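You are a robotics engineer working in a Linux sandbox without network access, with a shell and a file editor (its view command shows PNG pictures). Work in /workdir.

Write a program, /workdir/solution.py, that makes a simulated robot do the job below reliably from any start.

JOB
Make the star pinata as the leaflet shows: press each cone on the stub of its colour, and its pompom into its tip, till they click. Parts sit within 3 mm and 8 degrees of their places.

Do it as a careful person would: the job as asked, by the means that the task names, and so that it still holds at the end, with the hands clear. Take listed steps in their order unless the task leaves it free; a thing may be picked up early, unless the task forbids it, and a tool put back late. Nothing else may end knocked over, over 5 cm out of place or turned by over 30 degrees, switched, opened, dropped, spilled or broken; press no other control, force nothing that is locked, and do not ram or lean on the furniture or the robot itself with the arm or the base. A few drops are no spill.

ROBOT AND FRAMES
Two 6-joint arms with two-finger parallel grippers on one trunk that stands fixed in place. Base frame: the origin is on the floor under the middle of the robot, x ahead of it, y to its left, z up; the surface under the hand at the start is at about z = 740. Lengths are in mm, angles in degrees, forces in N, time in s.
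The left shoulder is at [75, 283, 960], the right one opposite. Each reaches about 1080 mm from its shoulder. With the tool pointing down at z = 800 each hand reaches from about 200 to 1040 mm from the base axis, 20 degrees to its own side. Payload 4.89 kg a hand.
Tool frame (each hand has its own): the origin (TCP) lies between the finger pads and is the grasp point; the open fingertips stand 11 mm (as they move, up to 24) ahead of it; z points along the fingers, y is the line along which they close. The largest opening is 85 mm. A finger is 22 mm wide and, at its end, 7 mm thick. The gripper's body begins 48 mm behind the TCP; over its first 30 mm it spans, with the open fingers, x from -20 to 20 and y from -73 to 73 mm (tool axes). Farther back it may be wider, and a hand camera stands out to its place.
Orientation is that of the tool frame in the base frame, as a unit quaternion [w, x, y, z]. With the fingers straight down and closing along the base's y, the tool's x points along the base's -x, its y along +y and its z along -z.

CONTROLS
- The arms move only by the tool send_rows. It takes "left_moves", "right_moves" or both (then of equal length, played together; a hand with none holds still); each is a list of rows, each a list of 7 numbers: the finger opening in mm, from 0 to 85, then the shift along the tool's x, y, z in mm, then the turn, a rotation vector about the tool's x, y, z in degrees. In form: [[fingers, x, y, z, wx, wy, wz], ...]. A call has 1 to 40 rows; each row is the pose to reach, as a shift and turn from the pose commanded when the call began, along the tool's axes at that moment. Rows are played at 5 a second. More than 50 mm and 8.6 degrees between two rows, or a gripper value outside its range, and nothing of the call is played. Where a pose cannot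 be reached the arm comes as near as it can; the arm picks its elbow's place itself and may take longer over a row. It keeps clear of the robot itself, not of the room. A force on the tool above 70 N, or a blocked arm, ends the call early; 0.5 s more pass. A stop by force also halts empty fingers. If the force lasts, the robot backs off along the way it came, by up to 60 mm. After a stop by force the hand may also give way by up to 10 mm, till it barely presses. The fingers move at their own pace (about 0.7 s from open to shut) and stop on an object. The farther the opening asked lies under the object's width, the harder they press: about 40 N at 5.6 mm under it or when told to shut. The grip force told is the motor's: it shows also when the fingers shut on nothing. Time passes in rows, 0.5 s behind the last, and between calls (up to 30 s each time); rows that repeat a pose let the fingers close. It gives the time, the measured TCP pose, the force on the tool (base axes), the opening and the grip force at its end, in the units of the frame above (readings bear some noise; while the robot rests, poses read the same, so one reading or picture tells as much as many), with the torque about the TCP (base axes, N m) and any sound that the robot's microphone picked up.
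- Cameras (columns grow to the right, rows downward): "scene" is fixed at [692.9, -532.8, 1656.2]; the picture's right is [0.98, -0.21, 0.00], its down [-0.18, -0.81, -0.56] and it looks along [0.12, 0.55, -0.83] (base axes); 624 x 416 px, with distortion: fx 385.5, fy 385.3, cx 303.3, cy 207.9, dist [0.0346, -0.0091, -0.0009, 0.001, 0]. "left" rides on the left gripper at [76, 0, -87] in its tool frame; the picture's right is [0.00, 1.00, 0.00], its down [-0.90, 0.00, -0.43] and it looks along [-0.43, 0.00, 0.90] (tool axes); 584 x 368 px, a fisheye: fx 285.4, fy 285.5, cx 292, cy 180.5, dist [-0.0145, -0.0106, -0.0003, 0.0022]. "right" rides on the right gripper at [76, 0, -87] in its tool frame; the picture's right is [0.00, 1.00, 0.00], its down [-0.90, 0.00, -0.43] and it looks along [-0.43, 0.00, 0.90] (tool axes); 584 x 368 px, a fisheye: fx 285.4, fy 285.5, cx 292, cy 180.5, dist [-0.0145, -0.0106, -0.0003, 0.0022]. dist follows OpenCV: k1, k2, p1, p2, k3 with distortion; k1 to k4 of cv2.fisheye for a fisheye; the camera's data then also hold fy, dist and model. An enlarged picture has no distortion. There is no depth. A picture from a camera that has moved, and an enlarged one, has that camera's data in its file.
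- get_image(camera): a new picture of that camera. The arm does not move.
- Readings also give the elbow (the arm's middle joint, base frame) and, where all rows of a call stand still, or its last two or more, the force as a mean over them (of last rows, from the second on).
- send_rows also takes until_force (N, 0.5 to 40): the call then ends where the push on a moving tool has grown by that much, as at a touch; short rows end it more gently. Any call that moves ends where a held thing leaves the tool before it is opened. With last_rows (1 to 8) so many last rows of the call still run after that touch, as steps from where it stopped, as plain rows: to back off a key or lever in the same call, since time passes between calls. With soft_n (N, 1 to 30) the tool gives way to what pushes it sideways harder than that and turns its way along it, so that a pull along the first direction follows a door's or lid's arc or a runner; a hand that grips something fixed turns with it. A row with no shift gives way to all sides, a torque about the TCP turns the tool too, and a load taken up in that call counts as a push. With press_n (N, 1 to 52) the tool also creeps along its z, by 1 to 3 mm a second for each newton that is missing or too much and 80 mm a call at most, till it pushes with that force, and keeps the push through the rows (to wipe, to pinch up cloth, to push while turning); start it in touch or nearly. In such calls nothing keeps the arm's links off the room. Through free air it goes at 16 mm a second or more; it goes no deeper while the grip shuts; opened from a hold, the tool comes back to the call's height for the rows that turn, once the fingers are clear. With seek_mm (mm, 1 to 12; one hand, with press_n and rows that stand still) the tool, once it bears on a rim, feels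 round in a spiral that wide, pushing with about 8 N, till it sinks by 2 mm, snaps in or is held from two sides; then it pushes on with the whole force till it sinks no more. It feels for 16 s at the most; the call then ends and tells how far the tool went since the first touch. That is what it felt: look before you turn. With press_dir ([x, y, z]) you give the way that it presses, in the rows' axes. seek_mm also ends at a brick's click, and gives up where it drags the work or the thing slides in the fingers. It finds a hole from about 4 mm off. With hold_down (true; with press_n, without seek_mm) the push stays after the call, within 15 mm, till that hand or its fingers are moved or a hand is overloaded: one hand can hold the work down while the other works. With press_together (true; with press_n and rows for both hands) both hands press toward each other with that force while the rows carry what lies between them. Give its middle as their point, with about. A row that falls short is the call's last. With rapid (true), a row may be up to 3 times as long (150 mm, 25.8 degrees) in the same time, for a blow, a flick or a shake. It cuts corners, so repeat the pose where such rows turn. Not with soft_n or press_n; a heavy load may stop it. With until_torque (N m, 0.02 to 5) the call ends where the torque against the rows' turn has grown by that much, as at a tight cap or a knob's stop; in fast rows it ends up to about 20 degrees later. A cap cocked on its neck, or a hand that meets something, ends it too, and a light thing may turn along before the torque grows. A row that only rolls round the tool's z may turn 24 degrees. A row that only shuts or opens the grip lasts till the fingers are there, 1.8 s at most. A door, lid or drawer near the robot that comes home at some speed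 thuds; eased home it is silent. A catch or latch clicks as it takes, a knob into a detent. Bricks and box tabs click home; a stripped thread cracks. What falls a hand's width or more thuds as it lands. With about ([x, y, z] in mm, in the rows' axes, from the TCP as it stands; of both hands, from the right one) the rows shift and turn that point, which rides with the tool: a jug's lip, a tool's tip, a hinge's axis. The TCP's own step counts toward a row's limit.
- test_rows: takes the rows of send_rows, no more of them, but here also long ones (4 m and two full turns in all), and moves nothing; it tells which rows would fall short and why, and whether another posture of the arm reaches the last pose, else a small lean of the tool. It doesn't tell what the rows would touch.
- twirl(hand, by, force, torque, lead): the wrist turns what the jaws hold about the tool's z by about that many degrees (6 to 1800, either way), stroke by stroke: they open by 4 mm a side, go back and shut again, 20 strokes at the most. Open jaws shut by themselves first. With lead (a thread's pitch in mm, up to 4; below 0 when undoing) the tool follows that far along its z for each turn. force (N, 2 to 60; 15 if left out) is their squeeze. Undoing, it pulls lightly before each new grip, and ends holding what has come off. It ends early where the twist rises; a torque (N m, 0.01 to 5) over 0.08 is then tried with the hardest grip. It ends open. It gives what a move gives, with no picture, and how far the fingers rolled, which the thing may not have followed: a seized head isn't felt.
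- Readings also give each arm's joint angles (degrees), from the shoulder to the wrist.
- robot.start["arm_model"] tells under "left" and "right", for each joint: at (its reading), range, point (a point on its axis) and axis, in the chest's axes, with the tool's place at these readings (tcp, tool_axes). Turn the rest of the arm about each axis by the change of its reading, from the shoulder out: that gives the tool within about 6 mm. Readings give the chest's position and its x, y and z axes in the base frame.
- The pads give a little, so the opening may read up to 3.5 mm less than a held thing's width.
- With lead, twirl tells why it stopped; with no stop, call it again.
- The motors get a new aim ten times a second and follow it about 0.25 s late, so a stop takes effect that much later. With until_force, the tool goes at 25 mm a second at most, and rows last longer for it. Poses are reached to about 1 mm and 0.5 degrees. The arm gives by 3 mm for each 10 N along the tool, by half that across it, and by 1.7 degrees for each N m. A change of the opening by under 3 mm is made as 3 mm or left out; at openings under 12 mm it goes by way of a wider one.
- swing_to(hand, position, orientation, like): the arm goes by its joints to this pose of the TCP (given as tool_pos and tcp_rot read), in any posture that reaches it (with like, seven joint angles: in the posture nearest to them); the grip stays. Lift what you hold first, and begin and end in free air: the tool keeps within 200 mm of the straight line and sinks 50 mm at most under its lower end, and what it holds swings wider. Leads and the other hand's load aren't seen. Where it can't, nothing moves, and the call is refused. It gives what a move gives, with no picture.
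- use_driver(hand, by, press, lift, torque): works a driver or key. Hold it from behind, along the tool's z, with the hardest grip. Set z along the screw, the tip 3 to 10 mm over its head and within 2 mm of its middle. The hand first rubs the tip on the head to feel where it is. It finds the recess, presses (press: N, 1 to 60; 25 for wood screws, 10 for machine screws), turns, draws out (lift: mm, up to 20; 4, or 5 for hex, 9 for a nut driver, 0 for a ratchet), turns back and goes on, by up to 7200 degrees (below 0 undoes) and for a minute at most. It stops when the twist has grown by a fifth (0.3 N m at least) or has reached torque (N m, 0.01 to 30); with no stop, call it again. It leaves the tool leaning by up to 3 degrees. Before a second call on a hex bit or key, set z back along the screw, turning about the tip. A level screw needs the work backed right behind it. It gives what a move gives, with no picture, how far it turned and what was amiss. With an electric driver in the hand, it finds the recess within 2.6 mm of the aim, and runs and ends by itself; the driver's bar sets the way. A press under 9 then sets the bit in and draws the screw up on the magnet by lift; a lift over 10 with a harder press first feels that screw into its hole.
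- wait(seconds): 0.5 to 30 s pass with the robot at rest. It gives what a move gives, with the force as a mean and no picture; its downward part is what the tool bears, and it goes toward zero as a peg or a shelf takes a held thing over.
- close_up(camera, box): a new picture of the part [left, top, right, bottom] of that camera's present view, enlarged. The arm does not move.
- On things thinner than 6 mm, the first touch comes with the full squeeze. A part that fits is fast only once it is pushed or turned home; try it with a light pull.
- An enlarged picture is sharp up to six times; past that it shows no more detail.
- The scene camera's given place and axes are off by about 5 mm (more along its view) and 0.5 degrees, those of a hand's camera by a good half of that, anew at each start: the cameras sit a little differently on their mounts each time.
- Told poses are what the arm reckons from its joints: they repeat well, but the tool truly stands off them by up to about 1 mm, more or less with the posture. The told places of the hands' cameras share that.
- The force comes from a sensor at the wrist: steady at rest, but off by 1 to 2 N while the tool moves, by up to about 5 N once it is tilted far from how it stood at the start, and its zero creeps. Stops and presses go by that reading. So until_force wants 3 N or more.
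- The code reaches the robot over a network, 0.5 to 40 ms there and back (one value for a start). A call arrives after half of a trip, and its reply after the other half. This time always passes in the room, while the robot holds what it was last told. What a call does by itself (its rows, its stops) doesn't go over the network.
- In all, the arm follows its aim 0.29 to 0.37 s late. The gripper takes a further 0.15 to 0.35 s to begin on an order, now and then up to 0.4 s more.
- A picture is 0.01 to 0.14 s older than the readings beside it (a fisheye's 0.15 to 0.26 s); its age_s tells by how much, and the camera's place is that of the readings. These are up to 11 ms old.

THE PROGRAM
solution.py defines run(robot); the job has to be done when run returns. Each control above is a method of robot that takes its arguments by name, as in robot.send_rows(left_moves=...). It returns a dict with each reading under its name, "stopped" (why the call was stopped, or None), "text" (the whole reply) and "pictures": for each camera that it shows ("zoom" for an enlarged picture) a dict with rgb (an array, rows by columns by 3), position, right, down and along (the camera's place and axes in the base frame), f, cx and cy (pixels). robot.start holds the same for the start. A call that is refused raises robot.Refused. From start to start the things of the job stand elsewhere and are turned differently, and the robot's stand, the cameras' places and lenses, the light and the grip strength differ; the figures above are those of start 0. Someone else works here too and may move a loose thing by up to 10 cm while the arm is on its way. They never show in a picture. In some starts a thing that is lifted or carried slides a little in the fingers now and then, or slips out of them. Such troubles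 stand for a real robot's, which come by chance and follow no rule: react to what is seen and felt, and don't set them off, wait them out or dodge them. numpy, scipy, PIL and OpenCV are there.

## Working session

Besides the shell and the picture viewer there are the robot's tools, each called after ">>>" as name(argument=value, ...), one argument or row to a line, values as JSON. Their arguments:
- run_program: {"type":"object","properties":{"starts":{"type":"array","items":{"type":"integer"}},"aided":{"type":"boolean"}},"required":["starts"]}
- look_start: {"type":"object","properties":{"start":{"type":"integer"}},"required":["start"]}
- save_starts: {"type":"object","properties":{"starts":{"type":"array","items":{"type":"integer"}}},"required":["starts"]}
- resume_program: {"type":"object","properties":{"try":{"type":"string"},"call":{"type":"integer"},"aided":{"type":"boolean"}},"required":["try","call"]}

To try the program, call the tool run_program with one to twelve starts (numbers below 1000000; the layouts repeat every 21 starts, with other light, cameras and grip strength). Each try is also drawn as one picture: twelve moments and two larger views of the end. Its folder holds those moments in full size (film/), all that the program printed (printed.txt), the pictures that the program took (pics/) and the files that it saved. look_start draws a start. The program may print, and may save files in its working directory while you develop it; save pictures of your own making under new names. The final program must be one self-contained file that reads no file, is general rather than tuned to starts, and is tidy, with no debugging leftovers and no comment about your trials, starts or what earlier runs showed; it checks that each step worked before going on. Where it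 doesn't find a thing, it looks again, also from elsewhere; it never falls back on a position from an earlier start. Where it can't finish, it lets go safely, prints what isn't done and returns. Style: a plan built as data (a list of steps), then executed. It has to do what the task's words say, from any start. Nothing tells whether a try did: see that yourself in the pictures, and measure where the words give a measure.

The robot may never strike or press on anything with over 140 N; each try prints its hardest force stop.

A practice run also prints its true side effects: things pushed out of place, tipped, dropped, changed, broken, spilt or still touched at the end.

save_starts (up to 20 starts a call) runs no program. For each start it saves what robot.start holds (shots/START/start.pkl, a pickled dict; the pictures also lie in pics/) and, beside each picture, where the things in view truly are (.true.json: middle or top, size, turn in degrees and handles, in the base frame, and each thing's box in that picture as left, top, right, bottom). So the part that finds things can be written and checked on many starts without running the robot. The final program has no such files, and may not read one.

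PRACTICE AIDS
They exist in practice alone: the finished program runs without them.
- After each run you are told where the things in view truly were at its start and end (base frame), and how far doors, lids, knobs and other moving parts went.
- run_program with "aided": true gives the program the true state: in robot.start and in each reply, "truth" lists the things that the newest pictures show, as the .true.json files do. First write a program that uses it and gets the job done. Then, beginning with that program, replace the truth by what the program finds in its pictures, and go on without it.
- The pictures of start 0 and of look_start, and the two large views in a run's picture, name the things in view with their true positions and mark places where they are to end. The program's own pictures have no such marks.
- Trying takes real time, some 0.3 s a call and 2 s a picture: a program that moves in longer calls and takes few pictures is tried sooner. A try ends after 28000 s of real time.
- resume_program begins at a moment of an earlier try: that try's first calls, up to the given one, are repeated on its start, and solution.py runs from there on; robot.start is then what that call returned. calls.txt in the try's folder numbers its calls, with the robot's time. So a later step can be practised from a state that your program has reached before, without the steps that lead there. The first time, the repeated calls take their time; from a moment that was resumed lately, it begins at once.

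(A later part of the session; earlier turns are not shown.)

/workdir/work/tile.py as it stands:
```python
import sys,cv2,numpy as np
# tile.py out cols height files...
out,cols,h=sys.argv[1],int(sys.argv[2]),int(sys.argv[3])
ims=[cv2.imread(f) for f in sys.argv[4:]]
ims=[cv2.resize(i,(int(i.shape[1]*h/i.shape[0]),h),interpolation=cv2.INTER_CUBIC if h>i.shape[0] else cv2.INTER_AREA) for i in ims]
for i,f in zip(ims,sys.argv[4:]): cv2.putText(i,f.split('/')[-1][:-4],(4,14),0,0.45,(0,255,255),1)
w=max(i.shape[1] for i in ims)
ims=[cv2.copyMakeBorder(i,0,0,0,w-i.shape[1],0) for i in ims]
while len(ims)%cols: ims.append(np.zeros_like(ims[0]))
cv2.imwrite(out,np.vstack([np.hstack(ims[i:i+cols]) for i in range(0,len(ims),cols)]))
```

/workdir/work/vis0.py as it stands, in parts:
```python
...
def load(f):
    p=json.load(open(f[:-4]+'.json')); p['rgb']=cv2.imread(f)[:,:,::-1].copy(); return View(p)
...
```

```bash
cd /workdir; for r in 003_start0 004_start4 005_start4 006_start4 007_start4 008_start4; do echo "#### $r"; sed -n '/^def run/,$p' runs/$r/solution.py | cut -c1-220; cut -c1-200 runs/$r/printed.txt | head -30; done
```

```text
#### 003_start0
def run(robot):
    st=robot.start
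    print(st['text'])
    print(st['truth'])
    L=H(robot,'left'); Rr=H(robot,'right')
    o=robot.close_up(camera='scene',box=[340,60,540,270]); print(o['text']); print({k:v for k,v in o['pictures']['zoom'].items() if k!='rgb'},o['pictures']['zoom']['rgb'].shape)
    o=robot.close_up(camera='scene',box=[250,165,340,250])
    o=robot.close_up(camera='scene',box=[220,75,330,170])
    o=robot.close_up(camera='scene',box=[255,250,385,370])
    # look at the leaflet
    o=Rr.move([750,-60,1080],frame([0.45,0,-0.9],[-1,0,0])); print(o['text'], o.keys(), list(o['pictures']))
    o=robot.get_image(camera='right');print(o['text'])
    o=Rr.move([860,-20,1030],frame([0.35,0,-0.9],[-1,0,0])); print(o['text'])
    o=robot.get_image(camera='right')
    for b in ([100,20,290,160],[290,20,480,160],[100,130,290,270],[290,130,480,270]):
        o=robot.close_up(camera='right',box=b); print({k:v for k,v in o['pictures']['zoom'].items() if k!='rgb'},o['pictures']['zoom']['rgb'].shape)
    o=Rr.move([760,22,1000],frame([0,0,-1],[-1,0,0])); print(o['text'])
    o=robot.get_image(camera='right')
    o=robot.close_up(camera='right',box=[200,70,384,250])
    o=Rr.move([720,-250,900],frame([0,0,-1],[-1,0,0])); print(o['text'])
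    o=robot.get_image(camera='right')
    o=robot.close_up(camera='right',box=[150,0,434,200])
    o=L.move([780,400,950],frame([0,0,-1],[-1,0,0])); print(o['text'])
    o=robot.get_image(camera='left')
    o=robot.close_up(camera='left',box=[150,30,434,260])
clock: 0.0
left_tool_pos: [576.0, 341.1, 1125.4]
left_tcp_rot: [0.0, 0.0, 1.0, 0.0]
left_force: [0.0, 0.0, 0.0]
left_moment: [0.0, 0.0, 0.0]
left_finger_gap: 85.2
left_gripper_force: 0.0
left_joint angles: [-6.2, 1.7, 0.0, 90.8, 92.5, 90.0, -6.2]
left_elbow: [74.1, 413.8, 1384.8]
right_tool_pos: [628.3, -277.3, 1102.0]
right_tcp_rot: [0.0, 0.0, 1.0, 0.0]
right_force: [0.0, 0.0, 0.0]
right_moment: [0.0, 0.0, 0.0]
right_finger_gap: 85.2
right_gripper_force: 0.1
right_joint angles: [0.9, 10.8, 0.0, 84.1, 94.9, 90.0, 0.8]
right_elbow: [139.9, -411.8, 1377.2]
chest position: [0.1, -0.0, 960.1]
chest axes: [[1.0, 0.0, 0.0], [0.0, 1.0, 0.0], [0.0, 0.0, 1.0]]
[{'name': 'papered pinata pot', 'centre': [779.0, 22.0, 812.0], 'size': [110.0, 110.0, 145.0], 'yaw': -39.0, 'tilt': 0, 'foot_top_z': [740.0, 885.0]}, {'name': 'yellow cone', 'centre': [700.0, 303.0, 
1.98 times; it has an f, cx and cy of its own
{'position': array([ 692.9, -532.8, 1656.2]), 'right': array([ 0.977 , -0.2133,  0.    ]), 'down': array([-0.1767, -0.8091, -0.5605]), 'along': array([ 0.1196,  0.5476, -0.8282]), 'f': 763.0, 'cx': 44
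clock: 2.1
left_tool_pos: [575.9, 341.1, 1125.5]
left_tcp_rot: [0.0, 0.0, 1.0, 0.0]
left_force: [0.0, 0.0, -0.2]
left_moment: [0.0, 0.0, 0.0]
left_finger_gap: 85.2
left_gripper_force: 0.0
left_joint angles: [-6.2, 1.7, 0.0, 90.8, 92.5, 90.0, -6.2]
#### 004_start4
def run(robot):
    st=robot.start
    T={t['name']:t for t in st['truth']}
    L=H(robot,'left'); Rr=H(robot,'right')
    for b in ([315,30,405,90],[375,50,465,110],[300,70,390,130],[360,95,450,155],[290,105,380,165],[350,135,440,195]):
        robot.close_up(camera='scene',box=b)
    c=np.array(T['papered pinata pot']['centre'],float)
    L.move([500,400,1100])
    for d in ([0.05,0,-1],[0.5,0.3,-0.8],[0.1,0.7,-0.7],[0.7,0.3,-0.6]):
        p,R=look_pose(c,d,300,np.array([-1,-0.2,0.]))
        o=Rr.move(p,R); print(o['right_tool_pos'],p,o['stopped'])
        zoom_at(robot,Rr,c,95)
    # low side view, camera under the hand
    p,R=look_pose(c,[1,0.3,-0.05],330,np.array([0,0,-1.]))
    o=Rr.move(p+[0,0,100],R);o=Rr.move(p,R); print(o['right_tool_pos'],p,o['stopped'])
    zoom_at(robot,Rr,c,95)
    zoom_at(robot,Rr,c+[0,0,-45],58)
    zoom_at(robot,Rr,c+[0,0,45],58)
    Rr.move(p+[0,0,120])
    R0=frame([0,0,-1],[-1,0,0])
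    o=Rr.move([c[0],c[1],960],R0,g=60); print(o['text'])
    o=Rr.move([c[0],c[1],890],step=15); print(o['text'])
    o=Rr.move(Rr.p,g=0); print(o['text'])
    o=robot.wait(seconds=1); print(o['right_force'])
    for k in range(5):
        o=Rr.move(Rr.p+[0,0,2]); o=robot.wait(seconds=0.5); print(o['right_tool_pos'],o['right_force'],o['right_moment'],o['right_finger_gap'])
    zoom_at(robot,Rr,c+[0,0,45],70)
    o=Rr.move(Rr.p+[-70,0,0],step=15); print(o['stopped'],o['right_force'])
    o=Rr.move(Rr.p,Rot.from_rotvec([0,0,50],degrees=True).as_matrix()@Rr.R); print(o['stopped'],o['right_force'])
    o=Rr.move(Rr.p+[0,0,-10],step=4); print(o['stopped'],o['right_force'])
    o=Rr.move(Rr.p,g=60)
    o=Rr.move(Rr.p+[0,0,100])
[739.4, -17.4, 1013.5] [ 790.14034965   38.12876016 1002.06902317] None
[649.2, -75.7, 984.7] [699.92868858 -24.15682004 981.37023102] None
[728.8, -154.8, 959.1] [780.76448556 -99.85446999 950.15464261] None
[604.6, -78.2, 951.1] [653.47302089 -28.44845293 952.03646413] None
[521.8, -75.0, 845.5] [561.12047614 -30.36385716 853.64292856] None
clock: 16.5
left_tool_pos: [499.9, 400.1, 1100.2]
left_tcp_rot: [0.0, 0.0, 1.0, 0.0]
left_force: [-0.3, 0.3, -1.1]
left_moment: [-0.04, -0.03, -0.01]
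left_finger_gap: 85.2
left_gripper_force: 0.1
left_joint angles: [-15.1, -9.6, 0.0, 105.0, 95.4, 90.0, -15.1]
left_elbow: [-5.8, 394.9, 1379.0]
right_tool_pos: [721.6, -21.8, 970.3]
right_tcp_rot: [0.042, 0.02, 0.999, 0.006]
right_force: [-0.1, 0.3, 0.2]
right_moment: [-0.03, -0.03, -0.02]
right_finger_gap: 60.5
right_gripper_force: 0.0
right_joint angles: [21.4, 37.8, 0.0, 65.8, 108.4, 91.2, 23.6]
right_elbow: [299.9, -317.9, 1296.0]
right joints allow a turn about the tool's z of: [150.0, -190.0]
chest position: [-0.2, -0.0, 960.1]
chest axes: [[1.0, 0.0, 0.0], [0.0, 1.0, -0.0001], [0.0, 0.0001, 1.0]]
clock: 18.1
left_tool_pos: [499.9, 400.0, 1100.2]
left_tcp_rot: [0.0, 0.0, 1.0, 0.0]
left_force: [0.3, -0.1, -0.9]
left_moment: [0.01, 0.04, -0.01]
#### 005_start4
def run(robot):
    st=robot.start
    T={t['name']:t for t in st['truth']}
    L=H(robot,'left'); Rr=H(robot,'right')
    c=np.array(T['papered pinata pot']['centre'],float)
    Rr.move([450,-400,1100])
    for d,xh in (([0.05,0,-1],[-1,0,0]),([0.5,-0.3,-0.8],[-1,0,0]),([0.1,-0.7,-0.7],[0,1,0]),([0.3,-0.4,-0.8],[0.5,1,0]),([0.4,0.3,-0.8],[-.5,-1,0])):
        p,R=look_pose(c,d,260,xh)
        o=L.move(p,R); L.info(o)
        L.zoom(c+[0,0,15],80)
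    R0=frame([0,0,-1],[-1,0,0])
    o=L.move([c[0],c[1],960],R0,g=60)
    o=L.move([c[0],c[1],888],step=15); L.info(o)
    o=L.move(g=0); L.info(o,'grip')
    o=robot.wait(seconds=1); L.info(o)
    for k in range(4):
        o=L.move(L.p+[0,0,2],hold=3); L.info(o,'lift')
        if o['left_force'][2]<-15: 
            L.move(L.p+[0,0,-2]);L.move(g=60);L.move(L.p+[0,0,100]); return
    scene_zoom(robot,c+[0,0,30],110)
    o=L.move(L.p+[-70,0,0],step=15); L.info(o)
    o=L.move(L.p,turn(UP,50)@L.R); L.info(o)
    o=L.move(L.p+[0,0,-8],step=4); L.info(o)
    o=L.move(g=60)
    o=L.move(L.p+[0,0,100])
UNREACHABLE [792.74470644  32.         962.14927222]
 left t 4.4 pos [776.9, 65.1, 971.4] cmd [776.9  65.1 971.4] F [0.8, 0.3, -1.5] M [0.0, 0.18, 0.0] gap 85.2 0.2 | None ['left hand out of reach, approached as far as the arm can: row 10 (row 10: joint
 left t 6.0 pos [721.4, 82.7, 947.6] cmd [720.8  82.6 947. ] F [-0.4, -0.7, -0.6] M [0.06, 0.0, 0.01] gap 85.2 0.1 | None []
 left t 9.1 pos [750.9, 114.7, 938.8] cmd [750.9 114.5 938.4] F [-0.2, -1.0, 0.1] M [0.13, 0.01, 0.02] gap 85.2 0.0 | None []
 left t 10.8 pos [705.2, 69.9, 945.4] cmd [704.9  69.6 944.6] F [1.0, -1.0, -0.3] M [0.1, 0.12, 0.07] gap 85.2 0.1 | None []
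 left t 16.1 pos [714.9, 11.2, 952.7] cmd [714.6  11.1 952.4] F [0.5, -0.7, -0.5] M [0.07, 0.06, 0.0] gap 85.2 0.1 | None []
 left t 20.2 pos [769.2, 31.6, 891.6] cmd [769.  32. 888.] F [-0.7, -0.8, 6.0] M [0.05, 0.09, 0.01] gap 60.7 1.8 | None []
grip left t 22.2 pos [769.3, 31.9, 898.7] cmd [769.  32. 888.] F [-2.44, 0.26, 13.24] M [-0.02, 0.2, -0.13] gap 46.8 34.8 | None []
 left t 23.8 pos [769.4, 31.9, 898.7] cmd [769.  32. 888.] F [-4.04, 2.06, 18.03] M [-0.25, 0.25, -0.14] gap 46.8 35.0 | None []
lift left t 25.2 pos [769.4, 31.9, 898.7] cmd [769.  32. 890.] F [-0.29, -0.09, 13.63] M [-0.01, 0.17, -0.06] gap 46.8 35.6 | None []
lift left t 26.6 pos [769.4, 31.9, 898.7] cmd [769.  32. 892.] F [0.44, -0.53, 10.02] M [-0.06, 0.12, -0.03] gap 46.8 35.2 | None []
lift left t 28.1 pos [769.4, 31.9, 898.7] cmd [769.  32. 894.] F [1.13, -0.95, 6.28] M [0.02, 0.04, -0.05] gap 46.8 35.1 | None []
lift left t 29.5 pos [769.4, 31.9, 898.7] cmd [769.  32. 896.] F [1.8, -1.26, 2.67] M [-0.03, 0.02, -0.02] gap 46.8 34.9 | None []
 left t 31.2 pos [701.4, 31.9, 898.7] cmd [699.  32. 896.] F [5.5, -0.7, 2.4] M [-0.1, -0.06, 0.04] gap 46.8 35.2 | None []
 left t 33.3 pos [699.2, 32.1, 898.7] cmd [699.  32. 896.] F [0.4, -0.5, 4.1] M [0.05, 0.14, -0.2] gap 46.8 34.7 | None []
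 left t 34.3 pos [699.2, 32.0, 898.7] cmd [699.  32. 888.] F [-3.2, 1.3, 19.7] M [0.17, 0.23, -0.19] gap 46.8 34.4 | None []
#### 006_start4
def run(robot):
    st=robot.start
    T={t['name']:t for t in st['truth']}
    L=H(robot,'left'); Rr=H(robot,'right')
    c=np.array(T['papered pinata pot']['centre'],float)+[0,0,25]
    def view(h,P,d,dist,xh,half):
        p,R=look_pose(P,d,dist,xh); o=h.move(p,R,hold=1); h.info(o); h.zoom(P,half)
    Rr.move([450,-400,1100])
    view(L,c,[0.5,-0.3,-0.8],450,[-1,0,0],90)
    view(L,c,[0.5,-0.3,-0.8],330,[-1,0,0],90)
    view(L,c,[0.5,-0.3,-0.8],215,[-1,0,0],90)
    view(L,c,[0.1,-0.7,-0.7],380,[0,1,0],90)
    view(L,c,[0.3,-0.4,-0.8],250,[0.5,1,0.],90)
    view(L,c,[0.8,-0.4,-0.5],300,[0,1,0.],90)
    view(L,c,[0.5,0.3,-0.8],280,[-1,-1,0.],90)
    k=np.array(T['blue cone']['centre'],float)
    view(L,k,[0.3,0,-1],300,[-1,0,0],62)
    view(L,k,[0.1,0,-1],190,[-1,0,0],58)
    view(L,k,[0.8,0.1,-0.7],220,[-1,0,0],58)
    view(L,k,[0.2,-0.7,-0.7],220,[-0.3,1,0],58)
    view(L,k,[0.2,0.7,-0.7],220,[-0.3,-1,0],58)
    L.move([500,400,1100])
    k=np.array(T['pink pompom']['centre'],float)
    view(Rr,k,[0.3,0,-1],260,[-1,0,0],30)
    view(Rr,k,[0.1,0,-1],170,[-1,0,0],28)
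    view(Rr,k,[0.8,0.1,-0.7],170,[-1,0,0],28)
    view(Rr,k,[0.2,-0.7,-0.7],170,[-0.3,1,0],28)
    view(Rr,k,[0.2,0.7,-0.7],170,[-0.3,-1,0],28)
    p,R=Rr.p,Rr.R
    Rr.move([600,-250,950],frame([0,0,-1],[-1,0,0]))
    scene_zoom(robot,[580,-250,1030],130)
    Rr.move([600,-250,950],frame([0,0,-1],[0,-1,0]),g=40)
    scene_zoom(robot,[580,-250,1030],130)
 left t 3.7 pos [624.7, 139.9, 1125.4] cmd [ 624.8  140.2 1125.5] F [-0.3, -0.4, 0.0] M [0.05, 0.01, -0.01] gap 85.2 0.2 | None []
 left t 5.2 pos [684.9, 103.6, 1028.4] cmd [ 685.4  103.8 1028.6] F [0.0, 0.0, 0.1] M [0.02, 0.05, -0.02] gap 85.2 0.1 | None []
 left t 6.7 pos [742.8, 68.7, 935.7] cmd [743.5  69.  935.6] F [-0.1, -0.5, 0.1] M [0.07, 0.04, -0.01] gap 85.2 0.1 | None []
 left t 9.9 pos [738.4, 199.2, 1047.8] cmd [ 738.9  198.9 1047.8] F [0.4, -0.7, -0.5] M [0.07, 0.07, -0.03] gap 85.2 0.1 | None []
 left t 11.8 pos [707.8, 65.3, 961.8] cmd [708.1  65.3 961.1] F [1.0, -0.4, -0.2] M [0.02, 0.14, 0.02] gap 85.2 0.1 | None []
 left t 13.7 pos [611.0, 77.0, 935.9] cmd [611.3  77.  935.6] F [2.1, -2.0, -1.0] M [0.13, 0.06, 0.25] gap 85.2 0.2 | None []
 left t 18.2 pos [699.6, 0.8, 990.8] cmd [699.7   1.2 991. ] F [0.0, -0.7, -0.2] M [0.08, 0.02, 0.0] gap 85.2 0.0 | None []
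 left t 21.1 pos [747.1, 365.2, 954.5] cmd [747.7 365.  954.8] F [0.8, -0.7, -1.4] M [0.12, 0.14, -0.04] gap 85.2 0.2 | None []
 left t 22.5 pos [794.4, 364.7, 846.2] cmd [795.2 365.  846.5] F [0.3, 0.1, -1.8] M [-0.01, 0.13, 0.01] gap 85.2 0.0 | None []
 left t 24.6 pos [710.6, 351.5, 859.5] cmd [711.2 351.5 859.5] F [1.1, -1.1, -1.0] M [0.14, 0.07, 0.07] gap 85.2 0.0 | None []
 left t 27.5 pos [756.7, 420.1, 863.0] cmd [757.  419.8 862.9] F [-0.1, -0.7, -0.4] M [0.07, 0.02, 0.0] gap 85.2 0.0 | None []
 left t 32.2 pos [756.3, 310.1, 862.8] cmd [757.  310.2 862.9] F [1.7, -0.5, -1.4] M [0.14, 0.2, 0.08] gap 85.2 0.1 | None []
 right t 37.3 pos [688.9, -384.8, 900.2] cmd [ 689.1 -385.   900.5] F [-0.2, -0.6, -0.4] M [0.1, -0.01, -0.01] gap 85.2 0.1 | None []
 right t 38.8 pos [726.6, -385.5, 810.5] cmd [ 727.2 -385.   810.6] F [0.1, -0.5, -0.6] M [0.09, 0.05, -0.01] gap 85.2 0.2 | None []
 right t 40.8 pos [678.7, -393.5, 810.8] cmd [ 678.6 -393.8  810.7] F [0.0, 0.7, 1.0] M [-0.1, 0.09, -0.07] gap 85.2 0.0 | None []
 right t 43.7 pos [697.1, -365.0, 812.3] cmd [ 696.9 -364.9  812.2] F [-1.9, -0.6, -0.3] M [0.09, -0.25, 0.08] gap 85.2 0.1 | None []
 right t 48.4 pos [697.3, -405.2, 812.1] cmd [ 696.9 -405.1  812.2] F [1.0, 1.2, 0.6] M [-0.2, 0.17, 0.01] gap 85.2 0.1 | None []
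#### 007_start4
def run(robot):
    st=robot.start
    T={t['name']:t for t in st['truth']}
    L=H(robot,'left'); Rr=H(robot,'right')
    # gripper pictures
    Rr.move([560,-100,950],frame([0,0,-1],[-1,0,0]))
    p,R=look_pose([560,-100,1030],[0,-1,-0.0],330,[0,0,-1.]); 
    L.move([520,330,1100],R); o=L.move(p,R); L.info(o); L.zoom([560,-100,1030],150)
    Rr.move(R=frame([0,0,-1],[0,-1,0])); L.zoom([560,-100,1030],150)
    Rr.move(g=50,hold=4); L.zoom([560,-100,980],90)
    Rr.move(g=25,hold=4); L.zoom([560,-100,980],90)
    L.move([520,330,1100]); Rr.move([500,-300,1100],frame([0,0,-1],[-1,0,0]),g=85)
    t=T['orange cone']; a=heading(t['yaw']-90,-11.3); b=np.array(t['centre'])+[0,0,.5]-46*a
    n=unit(UP-a*a[2]); th=np.radians(80)
    back=a*np.cos(th)+n*np.sin(th); R=frame(-back,a); g=b+15*a; p=g+9*back
    L.move(p+back*120,R,g=58); L.move(p+back*40); o=L.move(p,step=10,until_force=8); L.info(o)
    o=L.move(g=0); L.info(o,'grip'); L.zoom(b+40*a,62)
    o=L.move(p+[0,0,150],step=25); L.info(o)
    aT=R.T@a; bT=R.T@(b-p)
    L.zoom(L.p+L.R@(bT+40*aT),62)
    c=np.array([769.3,31.5,829.25]); s=heading(85.2,25.2); n=unit(UP-s*s[2]); back=s*np.cos(th)+n*np.sin(th); R=frame(-back,s)
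    at=lambda d: c+s*(58.1+d)-R@bT
    L.move(at(60)+[0,0,40],R); o=L.move(at(25),step=15,hold=2); L.info(o)
    L.zoom(c+s*95,80)
    p,Rv=look_pose(c+s*80,[1,0.25,-0.25],260,[0,0,-1.]); Rr.move(p+[0,0,100],Rv); o=Rr.move(p,Rv); Rr.info(o); Rr.zoom(c+s*90,90)
    for d in (18,14,11,9,7,6,5,4,3,2,1,0,-1,-2,-4,-6,-8):
        o=L.move(at(d),hold=2); L.info(o,d); print('      s',((np.array(o['left_tool_pos'])-at(0))@s).round(1))
        if d in (7,2,-8): Rr.zoom(c+s*60,90)
    L.move(g=58,hold=3); Rr.zoom(c+s*60,90); L.move(L.p+back*70,step=15); Rr.zoom(c+s*60,90)
 left t 7.0 pos [559.3, 118.4, 1061.6] cmd [ 560.   118.8 1061.2] F [0.5, -1.3, -0.4] M [0.05, 0.15, -0.07] gap 85.2 0.0 | None []
 left t 25.8 pos [873.0, 311.2, 779.3] cmd [873.2 311.  780. ] F [-0.2, -0.3, 0.3] M [0.06, 0.02, 0.01] gap 58.3 0.1 | None []
grip left t 27.6 pos [873.1, 311.3, 779.7] cmd [873.2 311.  780. ] F [-0.28, -0.41, 0.45] M [0.08, -0.01, 0.0] gap 41.5 33.7 | None []
 left t 29.5 pos [872.9, 311.2, 929.7] cmd [873.2 311.  930. ] F [0.0, -0.4, -0.5] M [0.03, 0.04, -0.01] gap 41.5 33.7 | None []
 left t 33.2 pos [775.9, 117.7, 879.5] cmd [776.5 117.6 879.7] F [1.52, -0.36, -1.86] M [0.11, 0.18, 0.05] gap 42.7 35.9 | None []
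 right t 37.7 pos [642.3, 70.1, 928.6] cmd [642.2  70.3 928.7] F [-1.8, 2.6, 2.6] M [-0.27, 0.17, -0.39] gap 85.2 0.2 | None []
18 left t 38.9 pos [775.9, 111.7, 876.8] cmd [776.  111.3 876.7] F [1.09, 0.02, -2.28] M [0.04, 0.12, 0.04] gap 42.7 36.3 | None []
      s 18.4
14 left t 40.2 pos [775.8, 107.7, 874.8] cmd [775.7 107.7 875. ] F [0.83, -0.03, -1.38] M [0.03, 0.1, 0.04] gap 42.7 35.6 | None []
      s 13.9
11 left t 41.4 pos [774.9, 104.5, 873.6] cmd [775.5 105.  873.7] F [0.25, 0.31, -1.37] M [0.01, 0.13, 0.03] gap 42.7 35.6 | None []
      s 10.5
9 left t 42.7 pos [774.9, 103.1, 873.2] cmd [775.3 103.2 872.9] F [-0.98, 0.34, -0.39] M [0.12, 0.08, 0.01] gap 42.7 35.9 | None []
      s 9.0
7 left t 43.9 pos [774.5, 100.9, 872.2] cmd [775.2 101.4 872. ] F [0.62, -0.03, -1.36] M [0.12, 0.17, 0.06] gap 42.7 35.4 | None []
      s 6.6
6 left t 45.2 pos [774.5, 100.9, 872.2] cmd [775.1 100.5 871.6] F [0.94, -0.45, -1.55] M [0.1, 0.19, 0.06] gap 42.7 35.8 | None []
      s 6.6
5 left t 46.4 pos [774.5, 99.7, 871.5] cmd [775.   99.6 871.2] F [-0.27, 1.39, -0.05] M [0.06, 0.25, 0.04] gap 42.7 35.6 | None []
      s 5.2
4 left t 47.7 pos [774.9, 98.8, 871.4] cmd [774.9  98.7 870.8] F [-0.26, 2.33, 0.55] M [0.08, 0.21, 0.03] gap 42.7 36.2 | None []
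      s 4.4
3 left t 48.9 pos [774.8, 98.4, 871.2] cmd [774.9  97.8 870.3] F [1.99, 2.16, 0.76] M [0.1, 0.18, 0.08] gap 42.7 35.6 | None []
      s 3.9
2 left t 50.1 pos [774.8, 97.4, 871.2] cmd [774.8  96.9 869.9] F [1.95, 3.24, 0.88] M [0.08, 0.13, 0.07] gap 42.7 36.2 | None []
      s 3.0
1 left t 51.4 pos [774.7, 97.0, 871.0] cmd [774.7  96.  869.5] F [2.32, 2.56, 0.68] M [0.09, 0.13, 0.07] gap 42.7 36.0 | None []
      s 2.6
0 left t 52.7 pos [774.8, 96.0, 870.4] cmd [774.6  95.1 869.1] F [0.63, 4.93, 2.56] M [0.09, 0.18, 0.05] gap 42.7 35.9 | None []
      s 1.4
#### 008_start4
def run(robot):
    st=robot.start
    L=H(robot,'left'); Rr=H(robot,'right')
    c=np.array([769.,24,829.3]); s=heading(85.2,25.2)
    L.move(L.p+[0,100,60])
    R=frame(-s,UP); L.move(c+s*(150+24.5+60),R,g=0)
    Rr.move(Rr.p+[-30,-60,60]); Rr.move([769,24,960],frame([0,0,-1],[0,-1,0]),g=50); o=Rr.move([769,24,912.5],step=15,until_force=8); Rr.info(o)
    o=Rr.move(g=0); Rr.info(o,'hold')
    o=L.move(c+s*(150+24.5+10),step=20,hold=2); L.info(o)
    scene_zoom(robot,c+s*80,130)
    for d in (5,3,1,0,-1,-2,-3,-4,-5,-6,-8,-10,-12,-14,-16):
        o=L.move(c+s*(150+24.5+d),hold=2); L.info(o,d); Rr.info(o,'      '); print('      s',((np.array(o['left_tool_pos'])-c)@s-174.5).round(1),'push',(np.array(o['left_force'])@s).round(1))
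        if 'click' in o['text'] or np.array(o['left_force'])@s>35: break
    print(o['text'], [k for k in o if 'left' not in k and 'right' not in k])
    scene_zoom(robot,c+s*80,130)
    L.move(L.p+s*50,step=15); Rr.move(g=50,hold=2); Rr.move(Rr.p+[0,0,80])
 right t 74.6 pos [769.1, 24.0, 911.9] cmd [769.   24.  912.5] F [0.0, 0.0, 0.2] M [0.02, 0.01, 0.01] gap 50.4 0.1 | None []
hold right t 76.7 pos [769.3, 24.0, 912.1] cmd [769.   24.  912.5] F [0.11, -0.08, 0.35] M [0.01, -0.01, -0.01] gap 36.5 35.9 | None []
 left t 78.3 pos [783.0, 190.9, 907.7] cmd [783.  190.4 907.9] F [0.75, -1.86, 0.47] M [0.19, 0.14, 0.14] gap 0.0 28.6 | None []
Traceback (most recent call last):
  File "solution.py", line 104, in run
    scene_zoom(robot,c+s*80,130)
    ~~~~~~~~~~^^^^^^^^^^^^^^^^^^
  File "solution.py", line 40, in scene_zoom
    c=robot.start['pictures']['scene']; v=np.array([c['right'],c['down'],c['along']])@(np.asarray(P,float)-c['position'])
      ~~~~~~~~~~~~~~~~~~~~~~~^^^^^^^^^
KeyError: 'scene'
```

```bash
cd /workdir; head -75 runs/013_start0/printed.txt | cut -c1-200; python work/tile.py work/t.png 2 480 runs/013_start0/pics/039_zoom.png runs/013_start0/pics/041_zoom.png runs/013_start0/film/$(ls runs/013_start0/film | tail -1) runs/013_start0/pics/034_zoom.png
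```

```text
==== step 0 ('survey',) after call 0
survey
  #1 t2 R 7 rows  -> [ 500.5 -400.3 1099.9] F[0.4 0.7 0.6] gap 85.2
  #2 t5 L 11 rows  -> [ 729.8  129.9 1150. ] F[-0.3  0.  -0.4] gap 85.2
  #3 close_up left
  #4 t8 L 11 rows  -> [ 729.3  400.3 1149.3] F[ 0.1 -0.3 -0.3] gap 85.2
  #5 close_up left
  #6 t11 R 13 rows  -> [ 728.9 -129.5 1151.3] F[-0.2  0.1  0.1] gap 85.2
  #7 close_up right
  #8 t14 R 11 rows  -> [ 729.7 -400.2 1150.6] F[-0.2  0.6 -0.2] gap 85.2
  #9 close_up right
  = notice [779.6  24.9 830. ] yaw -38.6 [truth #9 [779.  22. 812.] tilt 0 yaw -39.0]
        orange cone mid [808.2 311.8 761.8] az 158 tilt 99 [truth #9 [809. 313. 765.] tilt 101 yaw -113.0]
        blue cone mid [721.6 383.7 760.1] az -77 tilt 97 [truth #9 [721. 384. 765.] tilt 101 yaw 13.0]
        red cone mid [879.2 480.3 789.1] az -174 tilt 1 [truth #9 [880. 481. 795.] tilt 0 yaw -92.0]
        purple cone mid [870.8 406.7 760.6] az 155 tilt 102 [truth #9 [870. 407. 765.] tilt 101 yaw -115.0]
        pink cone mid [788.7 381.1 759. ] az -89 tilt 96 [truth #9 [787. 380. 765.] tilt 101 yaw 2.0]
        green cone mid [691.4 509.8 760.1] az 7 tilt 86 [truth #9 [692. 510. 765.] tilt 86 yaw 97.0]
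        yellow cone mid [698.7 302.7 768.5] az 109 tilt 98 [truth #9 [700. 303. 767.] tilt 83 yaw -158.0]
        orange pompom mid [ 677.1 -164.1  749. ] az -24 tilt 0 [truth #9 [ 683. -166.  749.] tilt 66 yaw 69.0]
        blue pompom mid [ 863.6 -143.   771. ] az -12 tilt 0 [truth #9 [ 865. -145.  768.] tilt 0 yaw -90.0]
        red pompom mid [ 799.6 -143.   771.5] az 170 tilt 0 [truth #9 [ 800. -145.  768.] tilt 0 yaw -90.0]
        purple pompom mid [ 909.  -281.7  746.8] az 12 tilt 0 [truth #9 [ 911. -279.  749.] tilt 66 yaw 60.0]
        pink pompom mid [ 674.4 -300.6  741.6] az 7 tilt 0 [truth #9 [ 670. -310.  750.] tilt 66 yaw -125.0]
        green pompom mid [ 752.8 -332.2  742.1] az -79 tilt 0 [truth #9 [ 758. -338.  750.] tilt 66 yaw -19.0]
        yellow pompom mid [ 735.9 -207.1  772.2] az 50 tilt 0 [truth #9 [ 735. -210.  768.] tilt 0 yaw -90.0]
        cone board <[800.  402.7 749. ] z az 0.0 tilt 0.0 x az 87.0> [truth #9 [802. 407. 744.] tilt 0 yaw -92.0]
        pompom board <[ 800.8 -207.1  762. ] z az 0.0 tilt 0.0 x az 0.0> [truth #0 [ 800. -210.  751.] tilt 0 yaw -90.0]
        leaflet <[1147.4   47.3  868.6] z az 21.3 tilt 30.0 x az -68.7> (4.3s)
==== step 1 ('calibrate',) after call 9
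calibrate
  #10 t22 L 13 rows  -> [ 693.1   71.7 1066.6] F[ 0.1  0.1 -0.2] gap 80.4
  #11 close_up left
  #12 t25 L 12 rows  -> [747.2  77.1 965.6] F[ 0.1 -0.4  0.2] gap 80.4
  #13 close_up left
  #14 t28 L 12 rows  -> [725.   54.1 944. ] F[ 0.5 -0.5 -1. ] gap 80.4
  #15 close_up left
  #16 t32 L 13 rows  -> [710.6  29.8 994.2] F[ 0.4 -0.4 -1.2] gap 80.4
  #17 close_up left
  #18 t35 L 13 rows  -> [ 500.4  399.9 1100.8] F[ 0.3 -0.2  0.2] gap 80.4
  #19 t38 R 14 rows  -> [ 695.   -26.5 1065.3] F[ 0.7 -0.1  0.4] gap 80.4
  #20 close_up right
  #21 t42 R 12 rows  -> [751.6 -28.5 965.1] F[ 0.5 -0.4 -0.2] gap 80.4
  #22 close_up right
  #23 t45 R 12 rows  -> [727.3  -8.  942.7] F[ 0.7 -0.1 -0.6] gap 80.4
  #24 close_up right
  #25 t48 R 13 rows  -> [710.8  16.6 992.9] F[0.6 0.4 0. ] gap 80.4
  #26 close_up right
  = pot_likeness 0.97 (0.0s)
  = pot_likeness 0.97 (0.0s)
  = pot_likeness 0.98 (0.0s)
  = pot_likeness 0.97 (0.0s)
  = pot_likeness 0.96 (0.0s)
  = pot_likeness 0.97 (0.0s)
  = pot_likeness 0.95 (0.0s)
  = pot_likeness 0.97 (0.0s)
  = notice [778.   22.3 831.1] yaw -38.4 [truth #26 [779.  22. 812.] tilt 0 yaw -39.0]
        orange cone mid [806.5 312.9 766.9] az 157 tilt 101 [truth #26 [809. 313. 765.] tilt 101 yaw -113.0]
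        blue cone mid [719.7 385.3 764.7] az -78 tilt 95 [truth #26 [721. 384. 765.] tilt 101 yaw 13.0]
        red cone mid [878.2 481.5 793.9] az -95 tilt 0 [truth #26 [880. 481. 795.] tilt 0 yaw -92.0]
        purple cone mid [868.5 407.8 765.3] az 156 tilt 100 [truth #26 [870. 407. 765.] tilt 101 yaw -115.0]
        pink cone mid [786.5 382.6 763. ] az -89 tilt 97 [truth #26 [787. 380. 765.] tilt 101 yaw 2.0]
        green cone mid [689.8 511.1 765.8] az 7 tilt 86 [truth #26 [692. 510. 765.] tilt 86 yaw 97.0]
        yellow cone mid [698.2 303.5 767.9] az 112 tilt 84 [truth #26 [700. 303. 767.] tilt 83 yaw -158.0]
        orange pompom mid [ 675.3 -166.5  746.8] az -93 tilt 0 [truth #26 [ 683. -166.  749.] tilt 66 yaw 69.0]
        blue pompom mid [ 863.3 -144.9  769.5] az -136 tilt 0 [truth #26 [ 865. -145.  768.] tilt 0 yaw -90.0]
        red pompom mid [ 798.7 -145.2  769.8] az -5 tilt 0 [truth #26 [ 800. -145.  768.] tilt 0 yaw -90.0]
        purple pompom mid [ 909.5 -284.3  744.9] az 159 tilt 0 [truth #26 [ 911. -279.  749.] tilt 66 yaw 60.0]
        pink pompom mid [ 672.9 -304.8  745. ] az -18 tilt 0 [truth #26 [ 670. -310.  750.] tilt 66 yaw -125.0]
        green pompom mid [ 751.1 -336.5  745.1] az -21 tilt 0 [truth #26 [ 758. -338.  750.] tilt 66 yaw -19.0]
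        yellow pompom mid [ 734.6 -209.9  770.5] az 15 tilt 0 [truth #26 [ 735. -210.  768.] tilt 0 yaw -90.0]
        cone board <[800.  406.7 749. ] z az 0.0 tilt 0.0 x az 87.0> [truth #9 [802. 407. 744.] tilt 0 yaw -92.0]
        pompom board <[ 798.8 -209.1  762. ] z az 0.0 tilt 0.0 x az 0.0> [truth #26 [ 800. -210.  751.] tilt 0 yaw -90.0]
        leaflet <[1147.4   47.3  868.6] z az 21.3 tilt 30.0 x az -68.7> (4.3s)
= calibrate 831.1 [-0.2  1.5 -4.1  1.6  1.3  1.9] [-1.7 -0.7 -3.4 -0.7 -2.1 -2.2] (6.0s)[ WARN:0@0.011] global loadsave.cpp:275 findDecoder imread_('runs/013_start0/pics/039_zoom.png'): can't open/read file: check file path/integrity
[ WARN:0@0.033] global loadsave.cpp:275 findDecoder imread_('runs/013_start0/pics/034_zoom.png'): can't open/read file: check file path/integrity
Traceback (most recent call last):
  File "/workdir/work/tile.py", line 5, in <module>
    ims=[cv2.resize(i,(int(i.shape[1]*h/i.shape[0]),h),interpolation=cv2.INTER_CUBIC if h>i.shape[0] else cv2.INTER_AREA) for i in ims]
                           ^^^^^^^
AttributeError: 'NoneType' object has no attribute 'shape'
```

View /workdir/work/t.png

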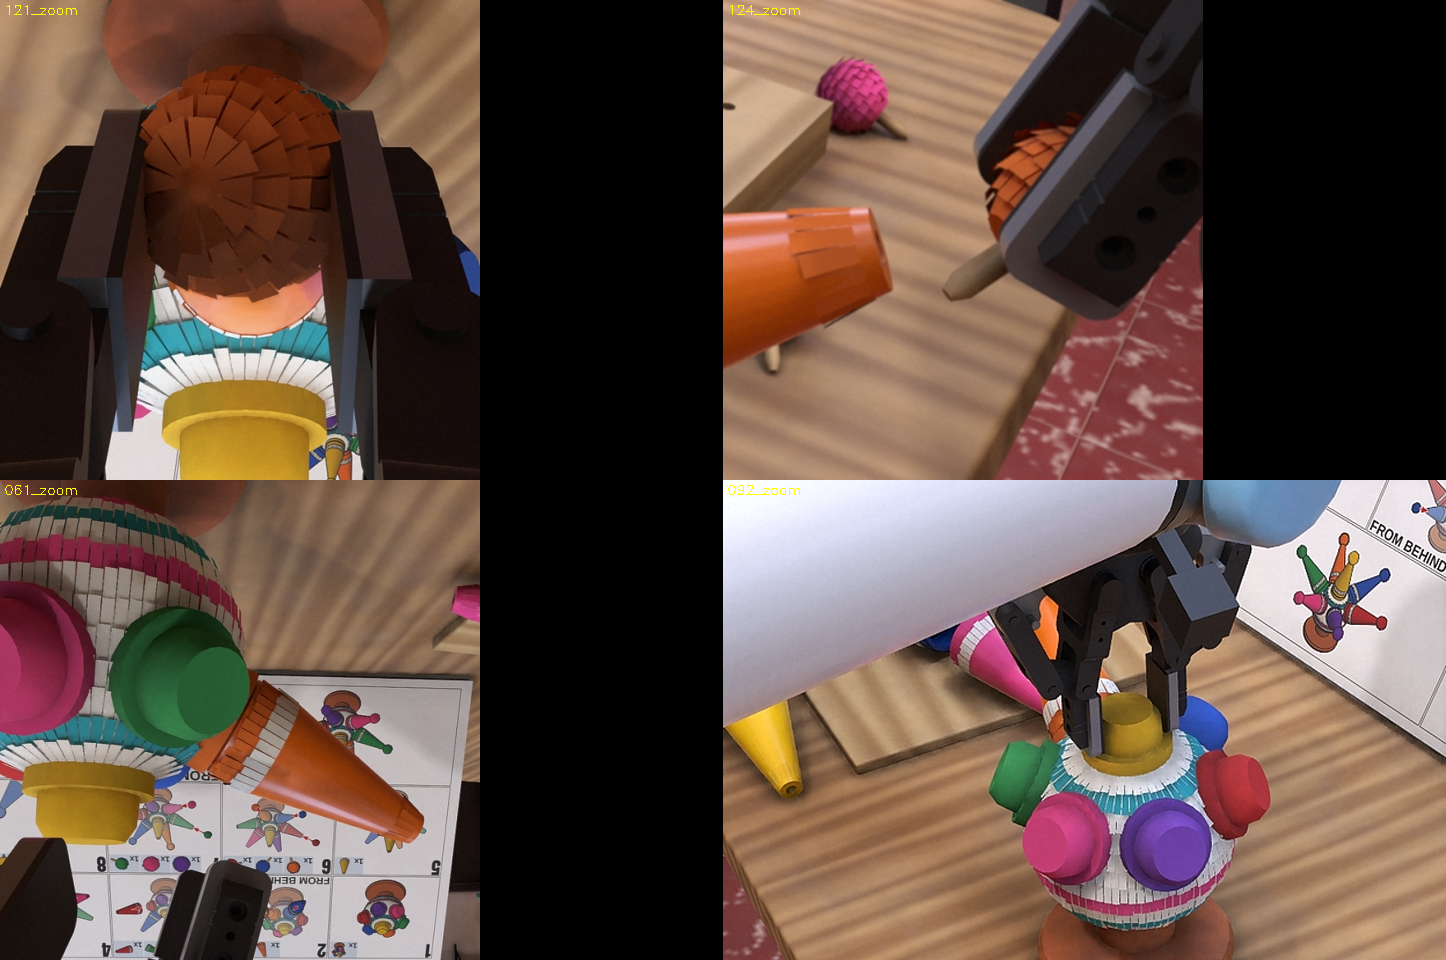

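```bash
cd /workdir; ls runs/013_start0 runs/013_start0/pics runs/013_start0/film; python - <<'E'
import pickle
R=pickle.load(open('/workdir/runs/013_start0/replies.pkl','rb'))
for n,name,a,r in R:
    if n in (30,44): print(n,a,'\n',r['text'])
E
grep -h "gap" runs/00[5789]*/printed.txt runs/010*/printed.txt | grep -E "grip|hold" | cut -c1-200; cat runs/013_start0/calls.txt | tail -8
```

```text
runs/013_start0:
calls.txt
film
film.png
pics
printed.txt
replies.pkl
solution.py
state_00.pkl
state_01.pkl
state_02.pkl
state_03.pkl
state_05.pkl

runs/013_start0/film:
00_0s.png
01_8s.png
02_22s.png
03_28s.png
04_35s.png
05_42s.png
06_56s.png
07_62s.png
08_67s.png
09_74s.png
10_85s.png
11_88s.png

runs/013_start0/pics:
000_left.json
000_left.png
000_right.json
000_right.png
000_scene.json
000_scene.png
003_zoom.json
003_zoom.png
006_zoom.json
006_zoom.png
008_zoom.json
008_zoom.png
011_zoom.json
011_zoom.png
014_zoom.json
014_zoom.png
016_zoom.json
016_zoom.png
019_zoom.json
019_zoom.png
021_zoom.json
021_zoom.png
025_zoom.json
025_zoom.png
028_zoom.json
028_zoom.png
030_zoom.json
030_zoom.png
033_zoom.json
033_zoom.png
036_zoom.json
036_zoom.png
041_zoom.json
041_zoom.png
043_zoom.json
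043_zoom.png
050_zoom.json
050_zoom.png
052_zoom.json
052_zoom.png
30 {'right_moves': [[0.0, 0.0, 0.0, 0.0, 0.0, 0.0, 0.0], [0.0, 0.0, 0.0, 0.0, 0.0, 0.0, 0.0]]} 
 clock: 60.7
left_tool_pos: [500.6, 399.7, 1100.7]
left_tcp_rot: [-0.001, 0.0, 1.0, -0.002]
left_force: [-0.4, -0.6, -0.3]
left_mean force: [-0.12, -0.52, -0.18]
left_moment: [0.07, -0.06, -0.01]
left_finger_gap: 80.4
left_gripper_force: 0.1
left_joint angles: [-15.1, -9.5, 0.0, 104.8, 95.2, 89.9, -15.1]
left_elbow: [-6.0, 395.0, 1379.1]
right_tool_pos: [778.8, 23.0, 914.8]
right_tcp_rot: [-0.001, 0.678, 0.735, 0.001]
right_force: [-0.4, 0.4, 0.4]
right_mean force: [-0.17, 0.28, 0.56]
right_moment: [-0.05, -0.08, 0.04]
right_finger_gap: 36.0
right_gripper_force: 39.4
right_joint angles: [22.5, 54.2, 0.0, 43.3, 97.6, 89.8, 107.8]
right_elbow: [375.9, -282.2, 1208.0]
right joints allow a turn about the tool's z of: [60.0, -280.0]
chest position: [0.1, -0.0, 960.1]
chest axes: [[1.0, 0.0, 0.0], [0.0, 1.0, 0.0], [0.0, 0.0, 1.0]]
44 {'left_moves': [[0.0, 0.0, 0.0, 0.0, 0.0, 0.0, 0.0], [0.0, 0.0, 0.0, 0.0, 0.0, 0.0, 0.0]]} 
 clock: 85.1
left_tool_pos: [827.7, 297.7, 785.8]
left_tcp_rot: [0.252, 0.199, 0.939, 0.123]
left_force: [0.3, -1.3, -2.1]
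left_mean force: [0.31, -1.28, -2.21]
left_moment: [0.19, -0.11, 0.12]
left_finger_gap: 36.9
left_gripper_force: 33.0
left_joint angles: [1.8, 48.1, 0.0, 93.4, 173.0, 98.4, -24.6]
left_elbow: [376.1, 402.8, 1244.2]
right_tool_pos: [643.6, 27.0, 986.2]
right_tcp_rot: [0.235, 0.035, 0.951, 0.199]
right_force: [0.9, 0.2, -0.7]
right_mean force: [1.1, -0.02, -0.47]
right_moment: [0.03, 0.02, 0.08]
right_finger_gap: 80.1
right_gripper_force: 0.0
right_joint angles: [24.2, 24.1, 0.0, 100.5, 159.7, 81.8, 30.9]
right_elbow: [215.8, -342.1, 1347.9]
left joints allow a turn about the tool's z of: [150.0, -200.0]
chest position: [0.1, -0.0, 960.1]
chest axes: [[1.0, 0.0, 0.0], [0.0, 1.0, 0.0], [0.0, 0.0, 1.0]]
heard: crack
grip left t 22.2 pos [769.3, 31.9, 898.7] cmd [769.  32. 888.] F [-2.44, 0.26, 13.24] M [-0.02, 0.2, -0.13] gap 46.8 34.8 | None []
grip left t 27.6 pos [873.1, 311.3, 779.7] cmd [873.2 311.  780. ] F [-0.28, -0.41, 0.45] M [0.08, -0.01, 0.0] gap 41.5 33.7 | None []
hold right t 76.7 pos [769.3, 24.0, 912.1] cmd [769.   24.  912.5] F [0.11, -0.08, 0.35] M [0.01, -0.01, -0.01] gap 36.5 35.9 | None []
hold right t 76.7 pos [769.3, 23.8, 912.4] cmd [769.   24.  912.5] F [0.06, -0.05, 0.26] M [0.04, 0.02, -0.02] gap 36.5 34.7 | None []
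hold right t 110.9 pos [769.1, 23.3, 914.0] cmd [769.2  23.4 912.5] F [-1.37, -1.32, 0.48] M [0.01, -0.01, 0.02] gap 36.0 35.7 | None []
grip right t 128.2 pos [724.3, -197.6, 790.0] cmd [ 723.8 -197.1  789.3] F [-1.12, 1.08, 2.66] M [-0.27, 0.02, -0.22] gap 25.2 35.8 | None []
39 74.1 s close_up
40 78.0 s send_rows
41 78.0 s close_up
42 79.9 s send_rows
43 82.5 s send_rows
44 85.1 s send_rows
45 86.6 s send_rows
46 88.4 s send_rows
```

View /workdir/runs/013_start0/film.png

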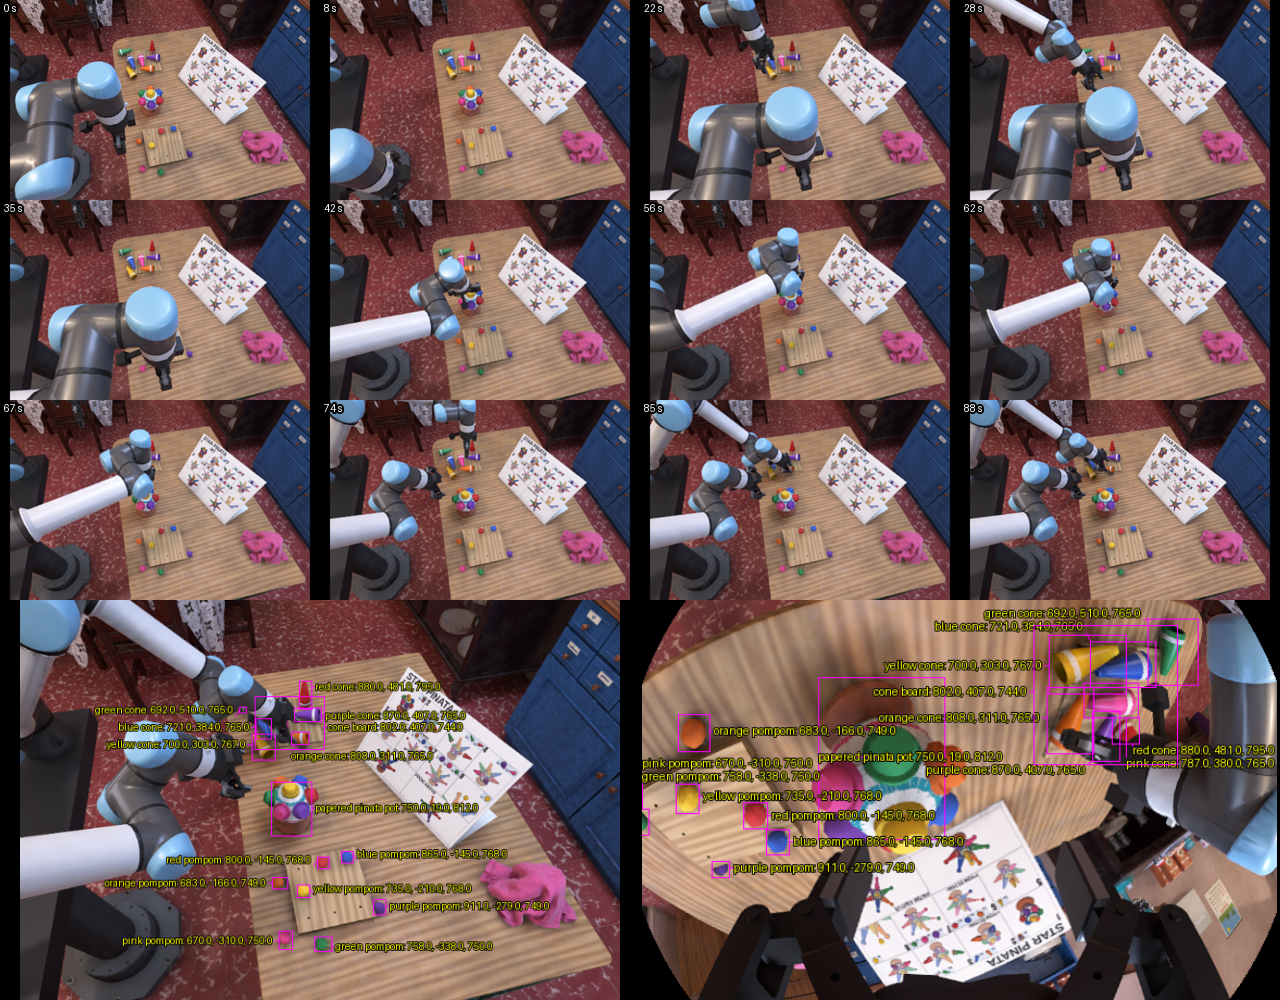

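```bash
cd /workdir; cat > solution.py <<'E'
def run(robot):
    for g in (45,44,43.5,43,42.5,42,41.5,41,40.5,40,39.5,39,38.5,38,37,36):
        robot.send_rows(left_moves=[[50,0,0,0,0,0,0]])
        r=robot.send_rows(left_moves=[[g,0,0,0,0,0,0]]*2)
        print(g,r['clock'],r['left_finger_gap'],r['left_gripper_force'],[l for l in r['text'].splitlines() if 'heard' in l],end=' ')
        r=robot.wait(seconds=1)
        print('|',r['left_finger_gap'],r['left_gripper_force'],[l for l in r['text'].splitlines() if 'heard' in l])
        if r['left_finger_gap']<38.5: break
    robot.close_up(camera='left',box=[200,80,384,264])
    robot.send_rows(left_moves=[[58,0,0,0,0,0,0]])
    robot.send_rows(left_moves=[[58,0,0,-20,0,0,0],[58,0,0,-40,0,0,0]])
    robot.close_up(camera='left',box=[200,60,384,244])
    r=robot.send_rows(left_moves=[[58,0,0,-30,0,0,0],[0,0,0,-60,0,0,0],[0,0,0,-60,0,0,0]]); r=robot.wait(seconds=1); print(r['left_gripper_force'])
E
```

```text
(no output)
```

>>> resume_program(
  try="013_start0",
  call=43,
)

```text
start 0: the program ran to its end; ended at 158 s after 54 calls; force stops 0; side effects: pinata cone orange broken; picture: runs/014_start0/film.png
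truly, at the start (base frame, mm): papered pinata pot middle [779.0, 22.0, 812.0], turned -39.0 degrees; yellow cone middle [700.0, 303.0, 767.0], turned -158.0 degrees; red cone middle [880.0, 481.0, 795.0], turned -92.0 degrees; blue cone middle [721.0, 384.0, 765.0], turned 13.0 degrees; orange cone middle [809.0, 313.0, 765.0], turned -113.0 degrees; green cone middle [692.0, 510.0, 765.0], turned 97.0 degrees; pink cone middle [787.0, 380.0, 765.0], turned 2.0 degrees; purple cone middle [870.0, 407.0, 765.0], turned -115.0 degrees; yellow pompom middle [735.0, -210.0, 768.0], turned -90.0 degrees; red pompom middle [800.0, -145.0, 768.0], turned -90.0 degrees; blue pompom middle [865.0, -145.0, 768.0], turned -90.0 degrees; orange pompom middle [683.0, -166.0, 749.0], turned 69.0 degrees; green pompom middle [758.0, -338.0, 750.0], turned -19.0 degrees; pink pompom middle [670.0, -310.0, 750.0], turned -125.0 degrees; purple pompom middle [911.0, -279.0, 749.0], turned 60.0 degrees; pompom board middle [800.0, -210.0, 751.0], turned -90.0 degrees
truly, at the end (base frame, mm): papered pinata pot middle [750.0, 19.0, 812.0], turned -9.0 degrees; yellow cone middle [700.0, 302.0, 766.0], turned -158.0 degrees; red cone middle [880.0, 481.0, 795.0], turned -92.0 degrees; blue cone middle [721.0, 384.0, 765.0], turned 13.0 degrees; orange cone middle [807.0, 312.0, 765.0], turned -112.0 degrees; green cone middle [692.0, 510.0, 765.0], turned 97.0 degrees; pink cone middle [787.0, 380.0, 765.0], turned 2.0 degrees; purple cone middle [870.0, 407.0, 765.0], turned -115.0 degrees; yellow pompom middle [735.0, -210.0, 768.0], turned -90.0 degrees; red pompom middle [800.0, -145.0, 768.0], turned -90.0 degrees; blue pompom middle [865.0, -145.0, 768.0], turned -90.0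 degrees; orange pompom middle [683.0, -166.0, 749.0], turned 69.0 degrees; green pompom middle [758.0, -338.0, 750.0], turned -19.0 degrees; pink pompom middle [670.0, -310.0, 750.0], turned -125.0 degrees; purple pompom middle [911.0, -279.0, 749.0], turned 60.0 degrees; cone board middle [802.0, 407.0, 744.0], turned -92.0 degrees
45 85.3 45.3 0.1 [] | 45.3 0.2 []
44 89.3 44.4 0.1 [] | 44.4 0.0 []
43.5 93.4 43.2 0.5 [] | 43.2 0.5 []
43 97.6 43.2 0.4 [] | 43.2 0.0 []
42.5 101.7 42.9 1.9 [] | 42.9 1.5 []
42 105.9 42.9 2.3 [] | 42.9 2.7 []
41.5 110.0 42.9 3.7 [] | 42.9 3.7 []
41 115.1 42.0 3.2 [] | 42.0 3.1 []
40.5 120.3 49.5 0.0 ['heard: crack'] | 40.8 0.0 []
40 124.3 40.5 1.7 [] | 40.5 1.7 []
39.5 128.6 40.5 3.0 [] | 40.5 3.1 []
39 132.8 40.5 3.1 [] | 40.5 3.4 []
38.5 137.8 39.9 5.9 [] | 39.9 5.8 []
38 142.0 39.9 7.1 [] | 39.9 7.3 []
37 146.5 39.6 15.5 [] | 39.6 15.4 []
36 150.9 39.6 18.3 [] | 39.6 18.3 []
32.0
```

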